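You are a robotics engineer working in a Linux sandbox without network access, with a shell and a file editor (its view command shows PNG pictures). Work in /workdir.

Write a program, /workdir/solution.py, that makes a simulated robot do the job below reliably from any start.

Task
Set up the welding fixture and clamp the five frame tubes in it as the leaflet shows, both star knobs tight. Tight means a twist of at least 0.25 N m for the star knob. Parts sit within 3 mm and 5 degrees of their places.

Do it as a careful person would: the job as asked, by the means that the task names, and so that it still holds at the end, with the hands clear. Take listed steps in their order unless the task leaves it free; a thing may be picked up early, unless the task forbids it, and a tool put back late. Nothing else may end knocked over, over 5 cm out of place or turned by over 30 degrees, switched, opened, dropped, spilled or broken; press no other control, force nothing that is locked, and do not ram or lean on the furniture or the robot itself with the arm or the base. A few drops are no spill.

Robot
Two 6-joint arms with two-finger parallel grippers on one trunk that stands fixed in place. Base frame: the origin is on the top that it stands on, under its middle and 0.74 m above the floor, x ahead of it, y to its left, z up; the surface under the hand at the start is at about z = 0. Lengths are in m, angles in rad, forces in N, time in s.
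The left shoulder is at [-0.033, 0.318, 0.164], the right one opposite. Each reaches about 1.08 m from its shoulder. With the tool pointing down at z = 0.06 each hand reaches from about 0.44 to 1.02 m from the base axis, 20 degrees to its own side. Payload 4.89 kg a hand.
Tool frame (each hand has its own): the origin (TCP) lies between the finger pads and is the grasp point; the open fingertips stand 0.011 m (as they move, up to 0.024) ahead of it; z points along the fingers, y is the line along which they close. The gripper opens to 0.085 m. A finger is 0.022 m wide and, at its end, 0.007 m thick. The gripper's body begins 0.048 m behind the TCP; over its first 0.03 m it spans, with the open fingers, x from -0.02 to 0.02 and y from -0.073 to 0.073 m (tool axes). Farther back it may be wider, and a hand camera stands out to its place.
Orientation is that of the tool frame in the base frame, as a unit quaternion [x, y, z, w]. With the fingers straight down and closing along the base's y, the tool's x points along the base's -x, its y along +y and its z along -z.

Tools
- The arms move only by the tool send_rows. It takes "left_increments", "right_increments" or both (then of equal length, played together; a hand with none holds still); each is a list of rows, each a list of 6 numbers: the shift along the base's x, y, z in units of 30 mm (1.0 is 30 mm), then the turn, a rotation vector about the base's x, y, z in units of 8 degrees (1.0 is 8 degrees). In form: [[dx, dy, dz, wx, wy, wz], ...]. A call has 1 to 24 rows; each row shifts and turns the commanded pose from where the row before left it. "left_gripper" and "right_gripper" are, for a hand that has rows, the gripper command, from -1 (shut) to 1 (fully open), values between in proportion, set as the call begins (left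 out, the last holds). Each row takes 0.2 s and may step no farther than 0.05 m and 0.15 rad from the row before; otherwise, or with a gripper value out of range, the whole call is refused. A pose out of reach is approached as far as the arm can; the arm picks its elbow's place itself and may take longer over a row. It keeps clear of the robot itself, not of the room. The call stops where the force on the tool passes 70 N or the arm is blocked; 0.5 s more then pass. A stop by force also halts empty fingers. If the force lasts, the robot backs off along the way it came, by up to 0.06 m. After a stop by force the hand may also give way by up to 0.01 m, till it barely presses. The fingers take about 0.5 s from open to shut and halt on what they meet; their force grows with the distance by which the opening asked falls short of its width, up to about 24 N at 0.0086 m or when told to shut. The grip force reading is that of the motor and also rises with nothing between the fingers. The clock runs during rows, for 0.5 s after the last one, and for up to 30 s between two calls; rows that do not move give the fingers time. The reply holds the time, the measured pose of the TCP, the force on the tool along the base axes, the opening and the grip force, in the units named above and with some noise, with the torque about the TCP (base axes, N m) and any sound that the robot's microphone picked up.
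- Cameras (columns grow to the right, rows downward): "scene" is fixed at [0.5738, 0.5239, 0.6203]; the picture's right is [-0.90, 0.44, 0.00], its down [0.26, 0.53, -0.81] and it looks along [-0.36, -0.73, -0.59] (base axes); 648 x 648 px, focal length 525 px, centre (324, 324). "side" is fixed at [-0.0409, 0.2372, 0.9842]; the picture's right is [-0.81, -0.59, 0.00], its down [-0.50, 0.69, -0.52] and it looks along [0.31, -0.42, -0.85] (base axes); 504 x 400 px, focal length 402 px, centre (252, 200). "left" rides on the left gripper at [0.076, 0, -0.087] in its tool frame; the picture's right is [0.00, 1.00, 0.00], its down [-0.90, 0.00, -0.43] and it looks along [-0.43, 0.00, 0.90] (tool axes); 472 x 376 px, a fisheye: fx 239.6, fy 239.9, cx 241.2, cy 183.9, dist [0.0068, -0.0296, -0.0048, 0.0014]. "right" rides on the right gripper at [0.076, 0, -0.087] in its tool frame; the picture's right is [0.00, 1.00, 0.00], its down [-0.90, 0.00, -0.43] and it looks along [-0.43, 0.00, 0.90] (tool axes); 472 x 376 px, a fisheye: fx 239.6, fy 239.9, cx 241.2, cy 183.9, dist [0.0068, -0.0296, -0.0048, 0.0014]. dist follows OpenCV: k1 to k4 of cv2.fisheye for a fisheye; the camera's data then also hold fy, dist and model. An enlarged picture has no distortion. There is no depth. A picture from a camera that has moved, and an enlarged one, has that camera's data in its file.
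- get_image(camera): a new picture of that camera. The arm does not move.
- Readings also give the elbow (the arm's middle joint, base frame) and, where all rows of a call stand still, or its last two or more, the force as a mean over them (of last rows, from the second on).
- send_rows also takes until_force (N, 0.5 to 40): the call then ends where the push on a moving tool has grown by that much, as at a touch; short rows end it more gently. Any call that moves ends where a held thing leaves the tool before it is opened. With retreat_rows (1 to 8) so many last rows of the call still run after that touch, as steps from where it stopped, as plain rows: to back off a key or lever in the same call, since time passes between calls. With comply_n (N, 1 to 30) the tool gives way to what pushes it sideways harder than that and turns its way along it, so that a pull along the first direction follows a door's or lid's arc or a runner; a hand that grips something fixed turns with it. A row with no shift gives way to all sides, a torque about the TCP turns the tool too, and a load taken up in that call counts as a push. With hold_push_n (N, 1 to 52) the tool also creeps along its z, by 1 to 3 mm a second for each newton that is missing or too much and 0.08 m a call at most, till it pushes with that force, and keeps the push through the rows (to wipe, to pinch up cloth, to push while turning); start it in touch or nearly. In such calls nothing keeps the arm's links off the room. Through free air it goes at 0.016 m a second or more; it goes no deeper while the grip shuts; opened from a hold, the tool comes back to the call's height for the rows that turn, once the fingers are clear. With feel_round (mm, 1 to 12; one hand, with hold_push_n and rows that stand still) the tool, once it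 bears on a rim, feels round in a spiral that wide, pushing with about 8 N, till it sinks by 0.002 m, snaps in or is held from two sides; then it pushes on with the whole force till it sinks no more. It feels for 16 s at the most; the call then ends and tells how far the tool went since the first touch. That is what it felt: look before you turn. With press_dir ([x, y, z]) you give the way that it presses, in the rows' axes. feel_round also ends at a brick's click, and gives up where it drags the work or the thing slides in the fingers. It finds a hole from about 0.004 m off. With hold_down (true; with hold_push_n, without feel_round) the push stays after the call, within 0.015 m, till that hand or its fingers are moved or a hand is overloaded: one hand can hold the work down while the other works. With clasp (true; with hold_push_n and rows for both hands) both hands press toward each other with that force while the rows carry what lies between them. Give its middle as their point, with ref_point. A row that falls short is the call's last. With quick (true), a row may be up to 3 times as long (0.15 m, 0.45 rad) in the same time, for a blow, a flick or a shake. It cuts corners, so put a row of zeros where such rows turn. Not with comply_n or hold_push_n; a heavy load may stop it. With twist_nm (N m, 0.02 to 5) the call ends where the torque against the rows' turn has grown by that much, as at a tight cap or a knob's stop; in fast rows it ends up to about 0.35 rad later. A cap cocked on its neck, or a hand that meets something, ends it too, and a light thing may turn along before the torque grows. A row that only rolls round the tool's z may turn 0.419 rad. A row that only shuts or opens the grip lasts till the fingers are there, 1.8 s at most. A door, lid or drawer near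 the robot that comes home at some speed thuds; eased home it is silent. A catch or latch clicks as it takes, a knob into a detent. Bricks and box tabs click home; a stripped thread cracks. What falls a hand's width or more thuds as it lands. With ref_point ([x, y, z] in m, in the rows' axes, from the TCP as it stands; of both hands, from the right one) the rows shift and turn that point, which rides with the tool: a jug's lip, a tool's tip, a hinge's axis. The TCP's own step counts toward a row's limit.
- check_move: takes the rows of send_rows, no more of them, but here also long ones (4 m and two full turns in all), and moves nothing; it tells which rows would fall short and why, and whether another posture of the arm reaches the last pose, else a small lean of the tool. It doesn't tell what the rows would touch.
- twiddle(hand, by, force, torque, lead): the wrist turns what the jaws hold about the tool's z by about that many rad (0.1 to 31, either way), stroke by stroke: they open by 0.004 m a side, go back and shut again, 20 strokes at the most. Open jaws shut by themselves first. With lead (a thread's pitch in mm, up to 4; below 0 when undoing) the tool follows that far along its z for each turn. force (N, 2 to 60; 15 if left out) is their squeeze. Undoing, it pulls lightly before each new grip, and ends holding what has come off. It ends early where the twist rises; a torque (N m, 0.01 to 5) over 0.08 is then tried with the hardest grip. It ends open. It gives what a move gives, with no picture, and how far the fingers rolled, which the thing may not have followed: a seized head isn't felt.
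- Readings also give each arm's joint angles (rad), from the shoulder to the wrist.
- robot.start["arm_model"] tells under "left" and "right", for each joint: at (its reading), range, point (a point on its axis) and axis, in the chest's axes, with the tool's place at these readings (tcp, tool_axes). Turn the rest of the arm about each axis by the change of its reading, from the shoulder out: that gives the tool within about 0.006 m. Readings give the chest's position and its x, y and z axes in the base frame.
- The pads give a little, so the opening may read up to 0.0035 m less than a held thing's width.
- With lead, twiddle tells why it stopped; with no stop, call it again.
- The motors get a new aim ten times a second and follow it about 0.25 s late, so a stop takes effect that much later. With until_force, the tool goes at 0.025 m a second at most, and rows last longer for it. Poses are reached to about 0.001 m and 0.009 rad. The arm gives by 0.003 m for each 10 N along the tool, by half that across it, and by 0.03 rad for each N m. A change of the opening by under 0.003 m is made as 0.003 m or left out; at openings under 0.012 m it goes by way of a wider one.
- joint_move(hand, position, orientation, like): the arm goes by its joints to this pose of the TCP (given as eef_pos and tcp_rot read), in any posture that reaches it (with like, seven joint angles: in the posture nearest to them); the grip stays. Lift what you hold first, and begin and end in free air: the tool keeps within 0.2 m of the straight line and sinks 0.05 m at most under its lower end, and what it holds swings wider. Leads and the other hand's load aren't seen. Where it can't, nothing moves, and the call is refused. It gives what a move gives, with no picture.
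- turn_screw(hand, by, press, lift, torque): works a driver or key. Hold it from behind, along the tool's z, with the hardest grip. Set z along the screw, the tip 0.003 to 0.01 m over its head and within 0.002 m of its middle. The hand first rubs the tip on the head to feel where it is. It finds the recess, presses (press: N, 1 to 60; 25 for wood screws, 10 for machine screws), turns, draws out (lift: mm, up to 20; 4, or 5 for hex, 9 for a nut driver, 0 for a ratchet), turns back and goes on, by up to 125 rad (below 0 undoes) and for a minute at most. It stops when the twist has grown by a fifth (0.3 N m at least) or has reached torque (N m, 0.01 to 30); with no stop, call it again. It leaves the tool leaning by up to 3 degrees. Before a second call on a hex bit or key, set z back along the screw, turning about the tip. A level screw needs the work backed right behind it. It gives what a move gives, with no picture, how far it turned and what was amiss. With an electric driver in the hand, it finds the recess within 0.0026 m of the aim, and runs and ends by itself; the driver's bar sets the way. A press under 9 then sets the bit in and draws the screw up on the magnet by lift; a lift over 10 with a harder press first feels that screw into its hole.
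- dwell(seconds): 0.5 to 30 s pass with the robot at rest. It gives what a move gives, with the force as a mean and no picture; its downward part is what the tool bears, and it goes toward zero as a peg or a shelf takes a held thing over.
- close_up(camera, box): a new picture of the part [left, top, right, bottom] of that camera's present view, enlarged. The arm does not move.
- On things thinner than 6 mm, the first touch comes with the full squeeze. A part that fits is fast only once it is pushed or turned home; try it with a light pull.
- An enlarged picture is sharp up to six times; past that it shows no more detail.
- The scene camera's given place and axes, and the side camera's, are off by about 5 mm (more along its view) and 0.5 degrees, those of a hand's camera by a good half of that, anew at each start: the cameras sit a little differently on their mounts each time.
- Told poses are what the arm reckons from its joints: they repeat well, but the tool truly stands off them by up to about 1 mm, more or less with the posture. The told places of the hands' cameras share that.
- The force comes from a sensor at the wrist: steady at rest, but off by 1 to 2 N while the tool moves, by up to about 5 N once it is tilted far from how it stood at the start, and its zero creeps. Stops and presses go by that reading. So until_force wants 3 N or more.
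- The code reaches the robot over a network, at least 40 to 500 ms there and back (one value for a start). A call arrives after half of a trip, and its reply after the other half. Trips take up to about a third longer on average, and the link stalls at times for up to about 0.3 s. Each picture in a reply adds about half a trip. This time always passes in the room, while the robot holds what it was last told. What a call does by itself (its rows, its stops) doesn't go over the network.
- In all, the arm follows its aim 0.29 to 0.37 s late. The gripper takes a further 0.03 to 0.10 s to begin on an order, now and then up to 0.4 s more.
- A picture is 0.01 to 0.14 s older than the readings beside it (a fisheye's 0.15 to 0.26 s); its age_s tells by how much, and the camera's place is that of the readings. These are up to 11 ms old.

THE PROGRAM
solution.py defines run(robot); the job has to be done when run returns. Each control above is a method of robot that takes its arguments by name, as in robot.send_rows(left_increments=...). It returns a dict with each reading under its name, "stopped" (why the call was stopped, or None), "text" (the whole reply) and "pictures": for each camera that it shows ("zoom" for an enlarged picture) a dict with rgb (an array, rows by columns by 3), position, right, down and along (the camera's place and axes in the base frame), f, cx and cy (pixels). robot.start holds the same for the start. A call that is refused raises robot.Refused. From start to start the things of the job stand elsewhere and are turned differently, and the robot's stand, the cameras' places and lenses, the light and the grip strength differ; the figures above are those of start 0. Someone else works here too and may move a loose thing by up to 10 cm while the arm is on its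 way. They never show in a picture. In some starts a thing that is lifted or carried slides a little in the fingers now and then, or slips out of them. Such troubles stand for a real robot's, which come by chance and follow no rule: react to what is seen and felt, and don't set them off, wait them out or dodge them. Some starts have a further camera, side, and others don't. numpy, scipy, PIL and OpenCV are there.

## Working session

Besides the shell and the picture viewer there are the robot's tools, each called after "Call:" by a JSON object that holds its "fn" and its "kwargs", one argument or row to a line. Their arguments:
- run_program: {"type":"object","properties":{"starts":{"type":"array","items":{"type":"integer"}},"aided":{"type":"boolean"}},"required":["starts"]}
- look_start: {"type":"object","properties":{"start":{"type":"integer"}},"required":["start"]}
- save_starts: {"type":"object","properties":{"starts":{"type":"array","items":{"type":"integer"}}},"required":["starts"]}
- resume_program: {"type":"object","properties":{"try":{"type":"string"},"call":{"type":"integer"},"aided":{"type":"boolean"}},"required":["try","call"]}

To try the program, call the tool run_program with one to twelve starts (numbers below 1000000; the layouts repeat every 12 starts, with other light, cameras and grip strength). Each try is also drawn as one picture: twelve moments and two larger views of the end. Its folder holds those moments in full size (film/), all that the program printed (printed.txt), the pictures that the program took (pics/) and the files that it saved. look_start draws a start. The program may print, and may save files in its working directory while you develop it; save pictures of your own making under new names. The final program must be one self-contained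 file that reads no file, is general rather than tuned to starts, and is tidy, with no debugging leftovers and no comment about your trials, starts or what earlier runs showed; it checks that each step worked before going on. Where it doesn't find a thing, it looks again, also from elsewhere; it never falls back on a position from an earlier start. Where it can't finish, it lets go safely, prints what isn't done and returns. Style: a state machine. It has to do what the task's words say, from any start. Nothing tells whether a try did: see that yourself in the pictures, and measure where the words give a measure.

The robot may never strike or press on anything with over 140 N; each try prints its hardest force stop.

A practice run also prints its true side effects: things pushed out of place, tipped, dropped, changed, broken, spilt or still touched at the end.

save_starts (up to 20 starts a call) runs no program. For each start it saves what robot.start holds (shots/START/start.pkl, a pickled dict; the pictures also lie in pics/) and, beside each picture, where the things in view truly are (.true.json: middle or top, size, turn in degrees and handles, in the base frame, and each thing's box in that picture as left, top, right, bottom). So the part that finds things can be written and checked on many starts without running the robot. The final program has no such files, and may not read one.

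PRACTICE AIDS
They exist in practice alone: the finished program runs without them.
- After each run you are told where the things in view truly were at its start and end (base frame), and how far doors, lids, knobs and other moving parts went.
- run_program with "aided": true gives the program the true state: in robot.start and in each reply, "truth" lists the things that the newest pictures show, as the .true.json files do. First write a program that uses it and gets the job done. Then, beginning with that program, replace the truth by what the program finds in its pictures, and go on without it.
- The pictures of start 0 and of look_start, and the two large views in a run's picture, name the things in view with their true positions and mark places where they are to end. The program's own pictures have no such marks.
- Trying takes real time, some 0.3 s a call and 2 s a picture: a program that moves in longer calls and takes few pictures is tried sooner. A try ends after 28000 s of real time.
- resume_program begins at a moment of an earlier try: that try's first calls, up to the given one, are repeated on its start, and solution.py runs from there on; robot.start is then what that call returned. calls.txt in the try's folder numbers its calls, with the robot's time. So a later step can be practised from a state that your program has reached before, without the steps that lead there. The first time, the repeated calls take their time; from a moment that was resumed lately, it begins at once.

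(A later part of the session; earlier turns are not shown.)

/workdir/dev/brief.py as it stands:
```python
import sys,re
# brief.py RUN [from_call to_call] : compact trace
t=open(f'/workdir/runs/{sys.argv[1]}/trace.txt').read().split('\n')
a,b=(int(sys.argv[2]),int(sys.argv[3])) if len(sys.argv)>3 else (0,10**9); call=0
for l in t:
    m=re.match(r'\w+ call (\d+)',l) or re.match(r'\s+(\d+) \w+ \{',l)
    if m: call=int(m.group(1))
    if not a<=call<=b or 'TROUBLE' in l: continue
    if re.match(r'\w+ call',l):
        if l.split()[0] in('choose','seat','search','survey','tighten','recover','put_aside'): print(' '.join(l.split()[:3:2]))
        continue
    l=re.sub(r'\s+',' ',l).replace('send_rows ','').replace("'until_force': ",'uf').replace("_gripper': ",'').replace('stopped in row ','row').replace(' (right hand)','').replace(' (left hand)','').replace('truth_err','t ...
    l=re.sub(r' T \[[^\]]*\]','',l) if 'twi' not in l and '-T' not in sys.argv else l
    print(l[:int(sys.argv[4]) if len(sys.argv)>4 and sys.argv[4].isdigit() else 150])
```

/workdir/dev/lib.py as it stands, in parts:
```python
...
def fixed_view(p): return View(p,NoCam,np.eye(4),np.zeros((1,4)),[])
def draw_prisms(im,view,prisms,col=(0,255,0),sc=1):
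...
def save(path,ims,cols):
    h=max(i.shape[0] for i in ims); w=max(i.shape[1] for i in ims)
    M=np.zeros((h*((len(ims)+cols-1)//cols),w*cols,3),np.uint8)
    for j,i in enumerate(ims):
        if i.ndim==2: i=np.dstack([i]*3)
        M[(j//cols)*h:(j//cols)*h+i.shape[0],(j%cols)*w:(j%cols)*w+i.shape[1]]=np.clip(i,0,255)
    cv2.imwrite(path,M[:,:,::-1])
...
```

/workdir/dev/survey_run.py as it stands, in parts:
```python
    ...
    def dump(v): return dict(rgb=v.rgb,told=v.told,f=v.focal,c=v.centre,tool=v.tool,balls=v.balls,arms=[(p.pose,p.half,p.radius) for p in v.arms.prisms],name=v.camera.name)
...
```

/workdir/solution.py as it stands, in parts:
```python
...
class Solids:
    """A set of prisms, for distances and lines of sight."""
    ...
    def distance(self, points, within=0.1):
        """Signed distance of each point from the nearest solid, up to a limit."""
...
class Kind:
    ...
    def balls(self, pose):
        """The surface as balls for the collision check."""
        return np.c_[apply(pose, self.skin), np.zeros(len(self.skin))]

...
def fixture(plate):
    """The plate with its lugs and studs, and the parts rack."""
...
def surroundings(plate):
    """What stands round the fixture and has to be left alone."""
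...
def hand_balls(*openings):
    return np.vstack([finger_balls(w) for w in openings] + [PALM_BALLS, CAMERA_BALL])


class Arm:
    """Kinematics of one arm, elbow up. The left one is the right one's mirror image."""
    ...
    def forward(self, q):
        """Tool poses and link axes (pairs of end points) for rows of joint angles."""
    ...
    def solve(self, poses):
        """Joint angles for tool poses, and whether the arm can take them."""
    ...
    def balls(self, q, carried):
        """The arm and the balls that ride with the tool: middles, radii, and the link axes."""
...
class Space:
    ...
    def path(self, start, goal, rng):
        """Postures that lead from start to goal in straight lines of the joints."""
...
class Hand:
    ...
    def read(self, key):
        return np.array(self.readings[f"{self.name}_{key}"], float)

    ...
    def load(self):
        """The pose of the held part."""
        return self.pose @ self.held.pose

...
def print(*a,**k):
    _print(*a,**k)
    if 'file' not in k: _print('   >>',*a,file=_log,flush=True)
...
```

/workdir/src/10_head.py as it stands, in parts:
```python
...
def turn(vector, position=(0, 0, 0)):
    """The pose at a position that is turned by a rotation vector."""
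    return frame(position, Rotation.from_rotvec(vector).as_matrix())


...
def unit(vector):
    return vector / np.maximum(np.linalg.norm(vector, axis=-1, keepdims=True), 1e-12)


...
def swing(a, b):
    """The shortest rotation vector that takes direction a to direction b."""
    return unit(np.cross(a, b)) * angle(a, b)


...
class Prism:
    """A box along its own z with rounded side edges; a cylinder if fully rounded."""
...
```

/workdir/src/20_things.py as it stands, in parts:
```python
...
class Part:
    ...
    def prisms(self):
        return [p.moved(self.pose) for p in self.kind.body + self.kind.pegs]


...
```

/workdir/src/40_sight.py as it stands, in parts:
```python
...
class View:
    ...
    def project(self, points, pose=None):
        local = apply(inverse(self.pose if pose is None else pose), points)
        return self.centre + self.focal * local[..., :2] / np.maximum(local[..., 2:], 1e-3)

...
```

```bash
cd /workdir; grep -n "hardest press" runs/*/trace.txt | cut -c1-60 | awk -F: '{print $1}' | uniq -c; grep -m2 "hardest press" runs/017_start25/trace.txt | cut -c1-700; cat runs/017_start25/printed.txt
```

```text
    145 runs/017_start25/trace.txt
      479 send_rows {'until_force': 3.5} [0.6059 0.0311 0.059 ] F [ 2.6 -0.9 -2.2] T [0.05 0.14 0.14] w 0.0238 the right forearm leant on something, up to 102 N hardest press of base, trunk or arm so far: 102 N stops so far: 1 stopped in row 18 (right hand): the arm was blocked (forearm on something outside); the commanded pose is now the measured one
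      480 send_rows {'right_gripper': 0.08} [0.6059 0.031  0.0589] F [ 2.5 -1.5 -0.4] T [0.1  0.13 0.21] w 0.0455 hardest press of base, trunk or arm so far: 102 N stops so far: 1
inspect: the corner block does not lie as it did
seat: the tube's end did not find its stop
seat: the tube's end did not find its stop
seat: the tube's end did not find its stop
inspect: the long tube does not lie as it did
The stop pin has slid in the fingers.
The fixture is set up and both knobs are tight.
real 2634s cpu 114s troubles 5 mem 266
```

```bash
cd /workdir; python dev/brief.py 017_start25 380 530 230; grep -n "^4[67][0-9]\b" runs/017_start25/calls.txt | head -0; sed -n 470,482p runs/017_start25/calls.txt | cut -c1-250
```

```text
 383 {right0.11} [0.1017 -0.8962 0.1801] F [1.9 -0.7 -0.7] w .0472 
 approach v72 short tube score 0.91/0.81 at [0.143 -0.827 .013] te [-2. 0.5 -0.5] tilt 0
 388 {uf6} [0.1431 -0.8269 .0573] F [0.7 -0.2 -0.4] w .0472 
 389 {uf5} [0.143 -0.8272 .0291] F [0.2 -1.4 -0.8] w .0472 
 390 {right-1.0} [0.143 -0.8272 .0292] F [-0.1 -0.2 -0.7] w .0248 
 391 {uf25} [0.143 -0.8264 .0941] F [1. -0.6 -2.7] w .0248 
 held v73 te [-0.7 -0.6 0.3] tilt 1
seat 395
 396 {uf10} [0.4037 -0.2936 0.1048] F [0.7 0.6 -2.3] w .0248 
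 397 {uf8} [0.4038 -0.2938 .0913] F [0.4 0. -1.6] w .0248 
 398 {uf4} [0.4106 -0.2936 .0913] F [-0.8 -0.3 -1.7] w .0248 row10: TOUCH
 399 {uf10} [0.4066 -0.2935 .0818] F [0. -0.4 -1.9] w .0248 
 400 {uf10} [0.4065 -0.2935 .0709] F [0.2 -0.2 -1.5] w .0248 
 401 {uf6} [0.4066 -0.2895 .0709] F [1.1 -1.6 -1.5] w .0248 row8: TOUCH
 402 {uf8} [0.4064 -0.2896 .0692] F [0.7 -0.7 -0.5] w .0248 row6: TOUCH
 403 {right0.11} [0.4065 -0.2895 .0692] F [1.1 0. -1.7] w .0472 
 404 {uf15} [0.406 -0.2895 0.1049] F [0.9 -0.5 -1.] w .0472 
choose 404
 405 {right1.0} [0.4061 -0.2895 0.1048] F [1.1 -0.7 -1.3] w .0851 
 verify v74 short tube score 0.63/.00 at [0.405 -0.289 .052] te [-1. -0.1 -0.9] tilt 0
choose 408
 plan right stop pin [0.547 -.026 .026] -> step 5, stop pin 4 of 4 cost 0.6 tilt 0/0
 inspect v75 stop pin score 0.99/0.91 at [0.547 -.028 .026] te [0.5 0.1 0.] tilt 0
 plan right stop pin [0.547 -.028 .026] -> step 5, stop pin 4 of 4 cost 0.6 tilt 0/0
 412 {right.08} [0.5835 .0378 0.1678] F [0.6 -1. -1.1] w .0459 
 approach v76 stop pin score 0.97/0.91 at [0.546 -.028 .026] te [-0.6 -0.4 0.] tilt 0
 417 {uf6} [0.5464 -.0278 .0878] F [1.4 -0.5 -0.8] w .0459 
 418 {uf5} [0.5465 -.0278 .0599] F [1.9 -0.5 -0.2] w .0459 
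 419 {right-1.0} [0.5465 -.0279 .0601] F [0.8 -0.9 -0.1] w .0241 
 420 {uf25} [0.5462 -.0284 0.125] F [0.4 -1.5 -3.2] w .0241 
 held v77 te [-0.2 -0.8 0.] tilt 0
seat 423
 424 {uf10} [0.4043 -0.3141 0.1347] F [1.6 -0.1 -2.3] w .0241 
 425 {uf8} [0.4043 -0.3141 0.1132] F [0.3 -1.1 -2.2] w .0241 
 426 {uf8} [0.4044 -0.3149 .086] F [1.2 -1. 0.5] w .0241 row16: TOUCH
 427 {right.08} [0.4044 -0.3149 .086] F [1.1 -0.5 -0.3] w .0459 
 428 {uf15} [0.4038 -0.3146 0.1359] F [0.8 -1. -1.3] w .0459 
choose 428
 429 {right1.0} [0.4039 -0.3146 0.1358] F [1.1 -0.6 -0.8] w .0848 
 verify v78 stop pin score 0.97/.00 at [0.404 -0.316 .052] te [-1.4 -0.5 -0.4] tilt 0
choose 432
 plan right stop pin [0.12 -.084 .026] -> step 5, stop pin 1 of 4 cost 0.8 tilt 0/0
 inspect v79 stop pin score 0.98/0.93 at [0.119 -.086 .026] te [-0.3 0.5 0.] tilt 0
 plan right stop pin [0.119 -.086 .026] -> step 5, stop pin 1 of 4 cost 0.7 tilt 0/0
 436 {right.08} [.0765 -.0942 0.1813] F [1.3 -1. -1.1] w .0459 
 approach v80 stop pin score 0.95/0.93 at [0.119 -.086 .026] te [-0.1 0.1 0.] tilt 0
 441 {uf6} [0.1187 -.0857 .0873] F [1.1 -0.4 -0.2] w .0459 
 442 {uf5} [0.1189 -.0851 .0596] F [1.3 -0.9 -0.7] w .0459 
 443 {right-1.0} [0.1188 -.0852 .0597] F [1.1 -0.9 0.] w .0238 
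 444 {uf25} [0.1185 -.0855 0.1241] F [0.4 -0.1 -2.7] w .0238 
 held v81 te [0. 0.6 0.2] tilt 0
seat 448
 449 {uf10} [0.4042 -0.5653 0.1356] F [1.6 -0.1 -2.5] w .0238 
 450 {uf8} [0.4044 -0.5652 0.1126] F [1.8 -0.2 -2.3] w .0238 
 451 {uf8} [0.4048 -0.5649 .0856] F [1.7 0. -0.2] w .0238 row16: TOUCH
 452 {right.08} [0.4048 -0.5649 .0856] F [1.2 0.1 -0.9] w .0455 
 453 {uf15} [0.4038 -0.5647 0.1357] F [1.6 -0.2 -0.9] w .0455 
choose 453
 454 {right1.0} [0.4039 -0.5648 0.1356] F [1.1 -0.3 -0.3] w .0851 
 verify v82 stop pin score 0.99/.00 at [0.403 -0.565 .051] te [-1.7 -0.1 -0.5] tilt 0
choose 457
 plan right stop pin [0.515 .027 .012] -> [0.22 0.47 -.03] cost 8.5 tilt 30/60
 inspect v83 stop pin score 0.95/0.88 at [0.515 .026 .012] te [-0.4 -0.4 0.] tilt 90
 plan right stop pin [0.515 .026 .012] -> [0.22 0.47 -.03] cost 8.2 tilt 30/60
 463 {right.08} [0.5746 .0558 0.1475] F [0.8 0.6 0.3] w .0465 
 approach v84 stop pin score 0.95/0.88 at [0.515 .025 .012] te [-0.3 -0.6 0.] tilt 90
 468 {uf6} [0.5235 .0411 .0584] F [-0.1 -0.3 0.2] w .0465 
 469 {uf5} [0.5236 .0411 .0301] F [0.1 0.3 -0.5] w .0465 
 470 {right-1.0} [0.5237 .0412 .0303] F [0. 0.1 -0.4] w .0238 
 471 {uf25} [0.5233 .0411 .0949] F [0.2 -0.1 -3.] w .0238 
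 held v85 te [-0.2 -0.1 -0.7] tilt 0
seat 476
 477 {uf10} [0.6049 .0302 0.1095] F [3. -1. -2.5] w .0238 
 478 {uf8} [0.6048 .0307 .0637] F [2.7 -1.3 -1.6] w .0238 
 479 {uf3.5} [0.6059 .0311 .059] F [2.6 -0.9 -2.2] w .0238 the right forearm leant on something, up to 102 N hardest press of base, trunk or arm so far: 102 N stops so far: 1 row18: the arm was blocked (forearm on something outsid
 480 {right.08} [0.6059 .031 .0589] F [2.5 -1.5 -0.4] w .0455 hardest press of base, trunk or arm so far: 102 N stops so far: 1
 481 {uf15} [0.6058 .0307 0.124] F [3. -0.9 -0.4] w .0455 hardest press of base, trunk or arm so far: 102 N stops so far: 1
choose 481
 plan right stop pin [0.625 .032 .026] -> step 5, stop pin 3 of 4 cost 0.7 tilt 0/0
 482 {right1.0} [0.6058 .0307 0.124] F [3. -1. -0.4] w .0851 hardest press of base, trunk or arm so far: 102 N stops so far: 1
 inspect v86 stop pin score 0.98/0.88 at [0.624 .031 .026] te [-0.5 -1.1 -0.] tilt 0
 plan right stop pin [0.624 .031 .026] -> step 5, stop pin 3 of 4 cost 0.6 tilt 0/0
 486 {right.08} [0.6599 .0044 0.1821] F [0.7 -0.6 -0.9] w .0465 hardest press of base, trunk or arm so far: 102 N stops so far: 1
 approach v87 stop pin score 0.96/0.88 at [0.623 .031 .026] te [-0.7 -0.9 -0.] tilt 0
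 491 {uf6} [0.6233 .0313 .0786] F [0.5 -0.1 -0.4] w .0465 hardest press of base, trunk or arm so far: 102 N stops so far: 1
 492 {uf5} [0.6236 .0313 .0512] F [0.4 -1.1 -0.7] w .0465 hardest press of base, trunk or arm so far: 102 N stops so far: 1
 493 {right-1.0} [0.6237 .0315 .0515] F [-0.2 -2. 2.1] w .0241 hardest press of base, trunk or arm so far: 102 N stops so far: 1
 494 {uf25} [0.6233 .0314 0.1158] F [1.4 -0.3 -2.6] w .0241 hardest press of base, trunk or arm so far: 102 N stops so far: 1
 held v88 te [-0.7 0.5 -0.7] tilt 0
seat 498
 499 {uf10} [0.4043 -0.4158 0.1131] F [1.5 -0.4 -2.3] w .0241 hardest press of base, trunk or arm so far: 102 N stops so far: 1
 500 {uf8} [0.4035 -0.4153 0.1038] F [0.8 -0.6 -2.4] w .0241 hardest press of base, trunk or arm so far: 102 N stops so far: 1
 501 {uf8} [0.4043 -0.4147 .0772] F [0.6 0.1 -0.9] w .0238 hardest press of base, trunk or arm so far: 102 N stops so far: 1 row16: TOUCH
 502 {right.08} [0.404 -0.4156 .077] F [0.9 -0.4 -1.6] w .0455 hardest press of base, trunk or arm so far: 102 N stops so far: 1
 503 {uf15} [0.4039 -0.4155 0.1131] F [0.2 -1. -1.7] w .0455 hardest press of base, trunk or arm so far: 102 N stops so far: 1
choose 503
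 504 {right1.0} [0.404 -0.4155 0.1129] F [0.6 -0.7 -2.1] w .0851 hardest press of base, trunk or arm so far: 102 N stops so far: 1
 verify v89 stop pin score 0.99/.00 at [0.404 -0.415 .052] te [-1.1 -0.2 -0.4] tilt 0
choose 507
 plan right stop pin [0.447 .095 .012] -> [0.23 0.46 -.03] cost 10.3 tilt 0/0
 inspect v90 stop pin score 0.98/0.87 at [0.446 .093 .012] te [-1.1 -0.5 0.] tilt 90
 plan right stop pin [0.446 .093 .012] -> [0.23 0.46 -.03] cost 10.4 tilt 0/0
 511 {right-0.25} [0.4456 .0121 0.1354] F [1.4 -1.8 -0.4] w .0323 hardest press of base, trunk or arm so far: 102 N stops so far: 1
 approach v91 stop pin score 0.98/0.87 at [0.446 .093 .012] te [-0.7 -0.3 0.] tilt 90
 516 {uf6} [0.4433 0.1004 .0571] F [1. -0.7 -1.2] w .0323 hardest press of base, trunk or arm so far: 102 N stops so far: 1
 517 {uf5} [0.4432 0.1004 .0292] F [1.2 -0.9 -0.6] w .0323 hardest press of base, trunk or arm so far: 102 N stops so far: 1
 518 {right-1.0} [0.4431 0.1003 .0294] F [0.4 -0.9 -0.1] w .0231 hardest press of base, trunk or arm so far: 102 N stops so far: 1
 519 {uf25} [0.4431 .0997 .0944] F [1. -0.7 -3.3] w .0231 hardest press of base, trunk or arm so far: 102 N stops so far: 1
 held v92 te [-0.1 -0.7 0.3] tilt 90
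seat 522
 523 {uf10} [0.6175 .0359 .0934] F [1.3 -1. -2.2] w .0231 hardest press of base, trunk or arm so far: 102 N stops so far: 1
 524 {uf8} [0.6178 .0361 .049] F [0.6 -0.2 -2.8] w .0231 hardest press of base, trunk or arm so far: 102 N stops so far: 1
 525 {uf3.5} [0.618 .0361 .0295] F [0.8 -0.4 -0.5] w .0231 hardest press of base, trunk or arm so far: 102 N stops so far: 1 row15: TOUCH
 526 {right.08} [0.618 .0361 .0295] F [1.2 -0.1 -0.5] w .0465 hardest press of base, trunk or arm so far: 102 N stops so far: 1
 527 {uf15} [0.6179 .0362 .095] F [0.8 -0.6 -2.2] w .0465 hardest press of base, trunk or arm so far: 102 N stops so far: 1
choose 527
 plan right stop pin [0.625 .032 .012] -> step 5, stop pin 2 of 4 cost 7.1 tilt 45/45
 528 {right1.0} [0.618 .0363 .0949] F [0.8 -0.6 -2.2] w .0851 hardest press of base, trunk or arm so far: 102 N stops so far: 1
 inspect v93 stop pin score 0.98/0.87 at [0.623 .03 .012] te [-0.9 -0.7 -0.] tilt 90
 plan right stop pin [0.623 .03 .012] -> step 5, stop pin 2 of 4 cost 7.1 tilt 45/45
470 1019.9 s send_rows
471 1023.4 s send_rows
472 1025.2 s send_rows
473 1029.9 s send_rows
474 1032.3 s send_rows
475 1033.5 s send_rows
476 1033.7 s close_up
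477 1035.4 s send_rows
478 1038.3 s send_rows
479 1043.3 s send_rows
480 1045.0 s send_rows
481 1048.5 s send_rows
482 1051.0 s send_rows
```

```bash
cd /workdir; cat dev/lib.py | head -70; python - <<'E'
import sys,pickle; sys.path.insert(0,'/workdir/dev')
import numpy as np
exec(open('solution.py').read().split('# ---- development only')[0])
np.set_printoptions(precision=3,suppress=True)
C=pickle.load(open('runs/017_start25/checks.pkl','rb')); st=C[min(C)]['start']
v=pickle.load(open('runs/017_start25/views/85.pkl','rb'))
arm=Arm(st['arm_model']['right'],st['chest position'])
T=v['tool'].copy(); T[:3,3]=[0.6059,0.0311,0.059]
q,ok=arm.solve(T); print(q,ok,T)
P,links=arm.forward(q)
print(links[0]-v['plate'][:3,3])
m,r,_=arm.balls(q,hand_balls(0.024))
S=surroundings(v['plate'])+fixture(v['plate'])
for i,p in enumerate(S):
    d=Solids([p]).distance(m[0])-r
    k=np.argmin(d[:32])
    if d[k]<0.04: print(i,round(d[k],4),k,m[0][k]-v['plate'][:3,3])
print(np.cumsum(Arm.LINK_BALLS))
E
```

```text
import pickle,glob,json,sys,time
exec(''.join(open(f).read() for f in sorted(glob.glob('/workdir/src/*.py'))))
np.set_printoptions(precision=4,suppress=True,linewidth=200)
YC=[-.34,-.44,-.09,-.04,-.54,-.14,-.44,-.54,-.44,-.54,-.44,-.04]
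def start(s): return pickle.load(open(f'/workdir/shots/{s}/start.pkl','rb'))
def workplace(s):
    class R: start=globals()['start'](s%12)
    w=Workplace(R); w.plate=frame((.405,YC[s%12],.04)); return w
class NoCam: error=np.eye(4); name='fixed'
def fixed_view(p): return View(p,NoCam,np.eye(4),np.zeros((1,4)),[])
def draw_prisms(im,view,prisms,col=(0,255,0),sc=1):
    for p in prisms:
        a,b=p.ring(-p.half[2]),p.ring(p.half[2])
        segs=[(a[i-1],a[i]) for i in range(len(a))]+[(b[i-1],b[i]) for i in range(len(a))]+[(a[i],b[i]) for i in range(0,len(a),max(1,len(a)//4))]
        for u,v in segs:
            P=np.linspace(u,v,12); ok=apply(inverse(view.pose),P)[:,2]>0.03
            if ok.sum()>1:
                uv=view.project(P[ok])*sc-0.5
                cv2.polylines(im,[np.int32(np.clip(uv,-1e4,1e4)*16)],False,col,1,cv2.LINE_AA,4)
def save(path,ims,cols):
    h=max(i.shape[0] for i in ims); w=max(i.shape[1] for i in ims)
    M=np.zeros((h*((len(ims)+cols-1)//cols),w*cols,3),np.uint8)
    for j,i in enumerate(ims):
        if i.ndim==2: i=np.dstack([i]*3)
        M[(j//cols)*h:(j//cols)*h+i.shape[0],(j%cols)*w:(j%cols)*w+i.shape[1]]=np.clip(i,0,255)
    cv2.imwrite(path,M[:,:,::-1])
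def undump(d,cams):
    R=d['told']
    p=dict(rgb=d['rgb'],position=R[:3,3],right=R[:3,0],down=R[:3,1],along=R[:3,2],f=d['f'],cx=d['c'][0],cy=d['c'][1])
    v=View(p,cams[d['name']],d['tool'],np.zeros((1,4)),[Prism(*a) for a in d['arms']]); v.balls=d['balls']; return v
def load_survey(path):
    s=int(path.rstrip('/').split('start')[1]); D=pickle.load(open(path+'/survey.pkl','rb')); w=workplace(s)
    cams={h.name:h.camera for h in w.hands}
    for n,c in cams.items(): c.error=D['error'][n]
    w.plate=D['plate']
    return w,{k:[undump(d,cams) for d in v] for k,v in D['cal'].items()},[undump(d,cams) for d in D['survey']],[undump(d,cams) for d in D['search']]
def truth(s):
    out=[]
    for f in sorted(glob.glob(f'/workdir/shots/{s%12}/pics/*.true.json')):
        for t in json.load(open(f))['things']:
            if not any(t['name']==o['name'] and length(np.subtract(t['centre'],o['centre']))<0.005 for o in out): out.append(t)
    return out
def draw_part(im,v,kind,pose,col=(0,255,0),S=Solids([]),sc=1,off=(0,0)):
    pts,nor=visible_outline(v,kind,pose,S)
    for q in (v.project(apply(pose,pts))-PIXEL_MIDDLE+0.5-off)*sc: cv2.circle(im,(int(q[0]),int(q[1])),1 if sc>1 else 0,col,-1)
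def crop(v,kind,pose,size=240,S=Solids([]),layer=None):
    m=apply(pose,kind.middle); c=v.project(m); r=int(min(kind.size,0.08)*1.5*v.scale(m))+4
    o=np.int32(c)-r; src=v.rgb if layer is None else np.uint8(np.dstack([layer*255]*3))
    big=cv2.copyMakeBorder(src,1000,1000,1000,1000,cv2.BORDER_CONSTANT)[o[1]+1000:o[1]+1000+2*r,o[0]+1000:o[0]+1000+2*r]
    if big.shape[0]!=2*r or big.shape[1]!=2*r: return np.zeros((size,size,3),np.uint8)
    im=cv2.resize(big,(size,size),interpolation=cv2.INTER_CUBIC); draw_part(im,v,kind,pose,(0,255,0),S,size/(2*r),o); return im
BYNAME={k.name:k for k in KINDS}
[[0.688 0.828 1.857 3.615 2.15  0.387]] [ True] [[-0.5   -0.004  0.866  0.606]
 [-0.002  1.     0.004  0.031]
 [-0.866 -0.    -0.5    0.059]
 [ 0.     0.     0.     1.   ]]
[[[-0.345  0.019 -0.006]
  [-0.345  0.019  0.144]]

 [[-0.345  0.019  0.124]
  [-0.443  0.138  0.124]]

 [[-0.433  0.125  0.124]
  [-0.191  0.324  0.412]]

 [[-0.202  0.337  0.412]
  [-0.116  0.233  0.412]]

 [[-0.108  0.223  0.412]
  [ 0.026  0.333  0.06 ]]

 [[ 0.04   0.316  0.06 ]
  [-0.055  0.431  0.06 ]]

 [[-0.062  0.425  0.048]
  [-0.009  0.469  0.14 ]]

 [[-0.026  0.469  0.15 ]
  [ 0.078  0.469  0.09 ]]]
0 0.038 0 [-0.345  0.019  0.124]
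1 0.038 0 [-0.345  0.019  0.124]
2 0.038 0 [-0.345  0.019  0.124]
3 0.038 0 [-0.345  0.019  0.124]
4 0.038 0 [-0.345  0.019  0.124]
5 0.038 0 [-0.345  0.019  0.124]
6 0.038 0 [-0.345  0.019  0.124]
7 0.038 0 [-0.345  0.019  0.124]
8 0.038 0 [-0.345  0.019  0.124]
9 0.038 0 [-0.345  0.019  0.124]
10 0.038 0 [-0.345  0.019  0.124]
11 0.038 0 [-0.345  0.019  0.124]
12 0.038 0 [-0.345  0.019  0.124]
13 0.038 0 [-0.345  0.019  0.124]
14 0.0248 25 [-0.062  0.425  0.048]
15 0.038 0 [-0.345  0.019  0.124]
16 0.038 0 [-0.345  0.019  0.124]
17 0.038 0 [-0.345  0.019  0.124]
18 0.038 0 [-0.345  0.019  0.124]
[ 0  3 10 13 21 25 28 32]
```

View /workdir/runs/017_start25/film.png

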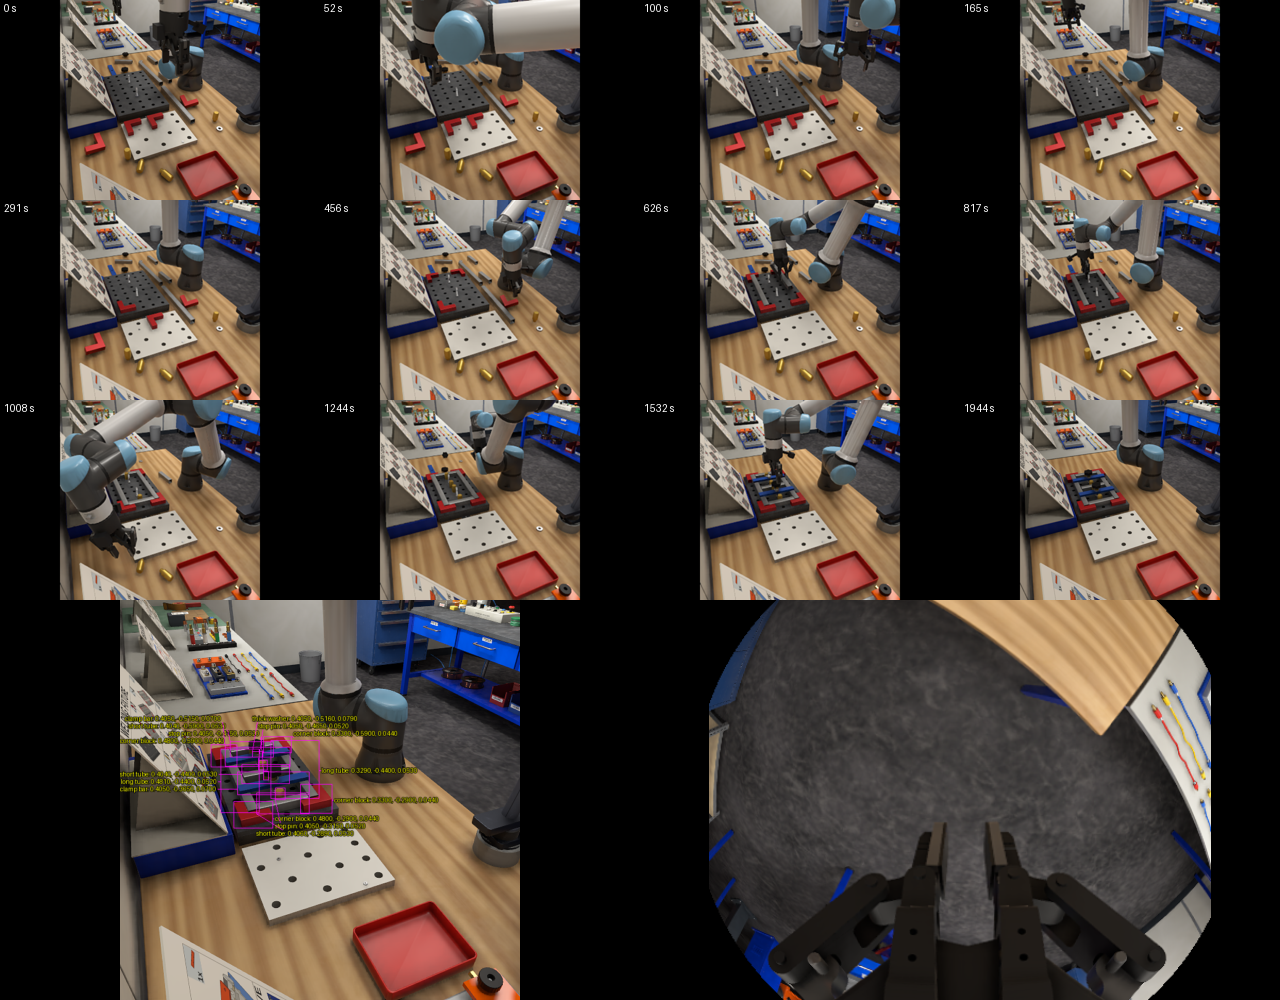

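```bash
cd /workdir; cp solution.py /tmp/solution_dev_backup.py; cat > solution.py <<'E'
import numpy as np, cv2
def show(r,tag):
    print(tag, r['right_eef_pos'], r['right_tcp_rot'], r['right_joint angles'], r['right_elbow'], r.get('stopped'))
def run(robot):
    show(robot.start,'start')
    import pickle
    out={}
    for cam in ('scene','side'):
        try:
            r=robot.get_image(camera=cam); out[cam]=r['pictures'][cam]
        except robot.Refused as e: print(e)
    out['r']={k:v for k,v in r.items() if k!='pictures'}
    pickle.dump(out,open('probe.pkl','wb'))
    r=robot.close_up(camera='scene',box=[100,300,400,600]); out['zoom']=r['pictures']['zoom']
    pickle.dump(out,open('probe.pkl','wb'))
E
```

```text
(no output)
```

Call:
{"fn": "resume_program", "kwargs": {
  "try": "017_start25",
  "call": 479,
  "aided": true
}}

```text
start 25: the program ran to its end; ended at 1045 s after 3 calls; force stops 0; side effects: fx stop1 is still touched; picture: runs/018_start25/film.png
truly, at the start (base frame, m): corner block middle [0.162, -0.253, 0.019], turned -8.0 degrees; corner block middle [0.377, -0.16, 0.022], turned -90.0 degrees; corner block middle [0.659, -0.134, 0.019], turned 98.0 degrees; corner block middle [0.482, -0.16, 0.022], turned -90.0 degrees; stop pin middle [0.547, -0.028, 0.026], turned 36.0 degrees; stop pin middle [0.515, 0.026, 0.012], turned -29.0 degrees; stop pin middle [0.447, 0.093, 0.012], turned -157.0 degrees; stop pin middle [0.119, -0.086, 0.026], turned 171.0 degrees; long tube middle [0.227, -0.273, 0.013], turned -89.0 degrees; long tube middle [0.235, -0.643, 0.013], turned -85.0 degrees; short tube middle [0.145, -0.827, 0.013], turned -83.0 degrees; short tube middle [0.167, -0.547, 0.013], turned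 97.0 degrees; short tube middle [0.349, -0.875, 0.013], turned -26.0 degrees; clamp bar middle [0.455, -0.772, 0.005], turned -90.0 degrees; thick washer middle [0.227, -0.852, 0.004], turned -156.0 degrees; clamp bar middle [0.563, -0.741, 0.005], turned -59.0 degrees
truly, at the end (base frame, m): corner block middle [0.33, -0.29, 0.044], turned 90.0 degrees; corner block middle [0.48, -0.59, 0.044], turned -90.0 degrees; corner block middle [0.33, -0.59, 0.044], turned -180.0 degrees; corner block middle [0.48, -0.29, 0.044], turned 0.0 degrees; stop pin middle [0.405, -0.315, 0.052], turned 48.0 degrees; stop pin middle [0.624, 0.031, 0.041], turned -78.0 degrees; stop pin middle [0.447, 0.093, 0.012], turned -157.0 degrees; stop pin middle [0.405, -0.565, 0.052], turned 77.0 degrees; long tube middle [0.33, -0.44, 0.053], turned 90.0 degrees; long tube middle [0.481, -0.44, 0.053], turned -90.0 degrees; short tube middle [0.406, -0.289, 0.053], turned 0.0 degrees; short tube middle [0.167, -0.547, 0.013], turned 97.0 degrees; short tube middle [0.404, -0.59, 0.053], turned 0.0 degrees; clamp bar middle [0.455, -0.772, 0.005], turned -90.0 degrees; thick washer middle [0.227, -0.852, 0.004], turned -156.0 degrees; clamp bar middle [0.563, -0.741, 0.005], turned -59.0 degrees
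start [0.6061, 0.031, 0.0589] [0.002, 0.865, 0.002, 0.502] [0.689, 0.831, 0.0, 1.855, 3.622, 2.154, 0.393] [0.298, -0.215, 0.4509] stopped in row 18 (right hand): the arm was blocked (forearm on something outside); the commanded pose is now the measured one
```

```bash
cd /workdir; ls runs/018_start25/pics; python - <<'E'
exec(open('dev/lib.py').read())
o=pickle.load(open('runs/018_start25/probe.pkl','rb'))
C=pickle.load(open('runs/017_start25/checks.pkl','rb')); st=C[min(C)]['start']
arm=Arm(st['arm_model']['right'],st['chest position'])
q=np.array(o['r']['right_joint angles'])[Arm.JOINTS]
ims=[]
for k in ('zoom','scene','side'):
    if k in o:
        v=fixed_view(o[k]); im=v.rgb.copy(); ims.append(im.copy())
        draw_prisms(im,v,arm.prisms(q,0)[4:-1]); ims.append(im)
print([i.shape for i in ims], st['arm_model']['right'])
save('v/lean.png',ims[:4],2)
E
```

```text
536_scene.json
536_scene.png
537_side.json
537_side.png
538_zoom.json
538_zoom.pngTraceback (most recent call last):
  File "<stdin>", line 5, in <module>
KeyError: 'right_joint angles'
```

View /workdir/v/lean.png

```text
The path /workdir/v/lean.png does not exist. Please provide a valid path.
```

```bash
cd /workdir; python - <<'E'
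exec(open('dev/lib.py').read())
o=pickle.load(open('runs/018_start25/probe.pkl','rb'))
C=pickle.load(open('runs/017_start25/checks.pkl','rb')); st=C[min(C)]['start']
arm=Arm(st['arm_model']['right'],st['chest position'])
q=np.array([0.689, 0.831, 0.0, 1.855, 3.622, 2.154, 0.393])[Arm.JOINTS]
ims=[]
for k in ('zoom','scene','side'):
    if k in o:
        v=fixed_view(o[k]); im=v.rgb.copy(); ims.append(im.copy())
        draw_prisms(im,v,arm.prisms(q,0)[4:-1]); ims.append(im)
print([i.shape for i in ims], st['arm_model']['right'])
save('v/lean.png',ims[:4],2)
E
```

```text
[(648, 648, 3), (648, 648, 3), (648, 648, 3), (648, 648, 3), (400, 504, 3), (400, 504, 3)] {'at': [-1.2699, 0.12531, 0.0, 1.45299, 1.5783, 1.57202, -1.26903], 'range': [[-2.96706, 2.96706], [-1.65806, 1.95477], [0.0, 0.0], [0.03491, 2.86234], [-1.15192, 4.76475], [-2.96706, 2.96706], [-3.05433, 3.05433]], 'point': [[0.06, -0.42, 0.0], [0.1918, -0.3791, 0.0], [0.1918, -0.3791, 0.0], [0.0824, -0.4687, 0.4217], [0.1986, -0.843, 0.4188], [0.3199, -0.8054, 0.4188], [0.3494, -0.901, 0.3188]], 'axis': [[0.0, 0.0, 1.0], [0.9551, 0.2964, 0.0], [0.0, 0.0, 0.0], [0.9551, 0.2964, 0.0], [-0.9551, -0.2964, 0.0], [-0.2964, 0.9551, -0.0001], [-0.0011, -0.0004, -1.0]], 'slides': [False, False, False, False, False, False, False], 'tcp': [0.3493, -0.901, 0.1767], 'tool_axes': [[-1.0, 0.0009, 0.0011], [0.0009, 1.0, -0.0004], [-0.0011, -0.0004, -1.0]]}
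```

View /workdir/v/lean.png

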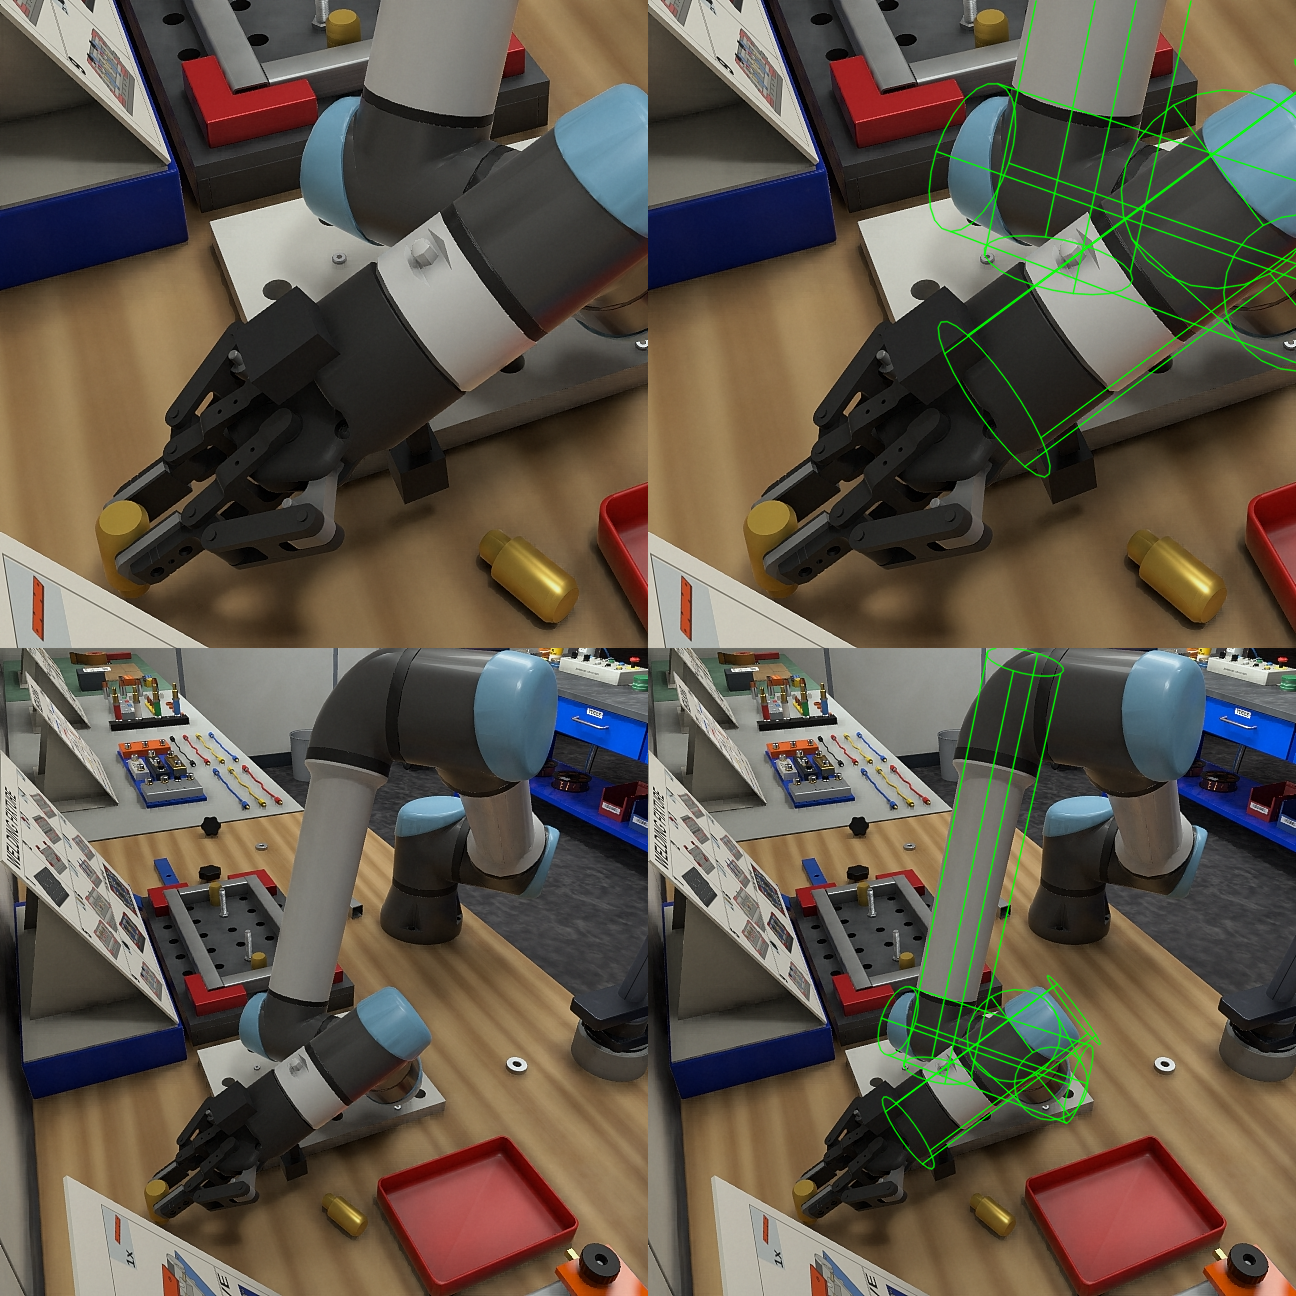

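```bash
cd /workdir; python - <<'E'
exec(open('dev/lib.py').read())
o=pickle.load(open('runs/018_start25/probe.pkl','rb'))
C=pickle.load(open('runs/017_start25/checks.pkl','rb')); st=C[min(C)]['start']
arm=Arm(st['arm_model']['right'],st['chest position'])
q=np.array([0.689, 0.831, 0.0, 1.855, 3.622, 2.154, 0.393])[Arm.JOINTS]
P,links=arm.forward(q); l=links[0]
bow=l[5,1]; hub=l[6,1]; ahead=unit(hub-bow); wrist=l[5,0]+0.015*unit(l[5,1]-l[5,0]); side=unit(bow-wrist); z=P[0][:3,2]
print(bow,ahead)
ims=[]
for k in ('scene','side'):
    v=fixed_view(o[k]); sc=5
    for draw in (0,1):
        im=cv2.resize(v.rgb,None,fx=sc,fy=sc,interpolation=cv2.INTER_CUBIC)
        if draw:
          for j,ax in ((bow,ahead),(wrist,side),(hub,z)):
            draw_prisms(im,v,[Prism(turn(swing(Z,ax),j-ax*0.055),(0.039,0.039,0.0001),0.039)],(0,255,0),sc)
            draw_prisms(im,v,[Prism(turn(swing(Z,ax),j-ax*0.07),(0.039,0.039,0.0001),0.039)],(255,0,255),sc)
        c=(v.project((bow+wrist+hub)/3)*sc).astype(int); r=600 if k=='scene' else 300
        ims.append(cv2.resize(im[max(c[1]-r,0):c[1]+r,max(c[0]-r,0):c[0]+r],(600,600)))
save('v/lean.png',ims,2)
E
```

```text
[ 0.3503 -0.0072  0.0986] [0.4577 0.377  0.8052]
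```

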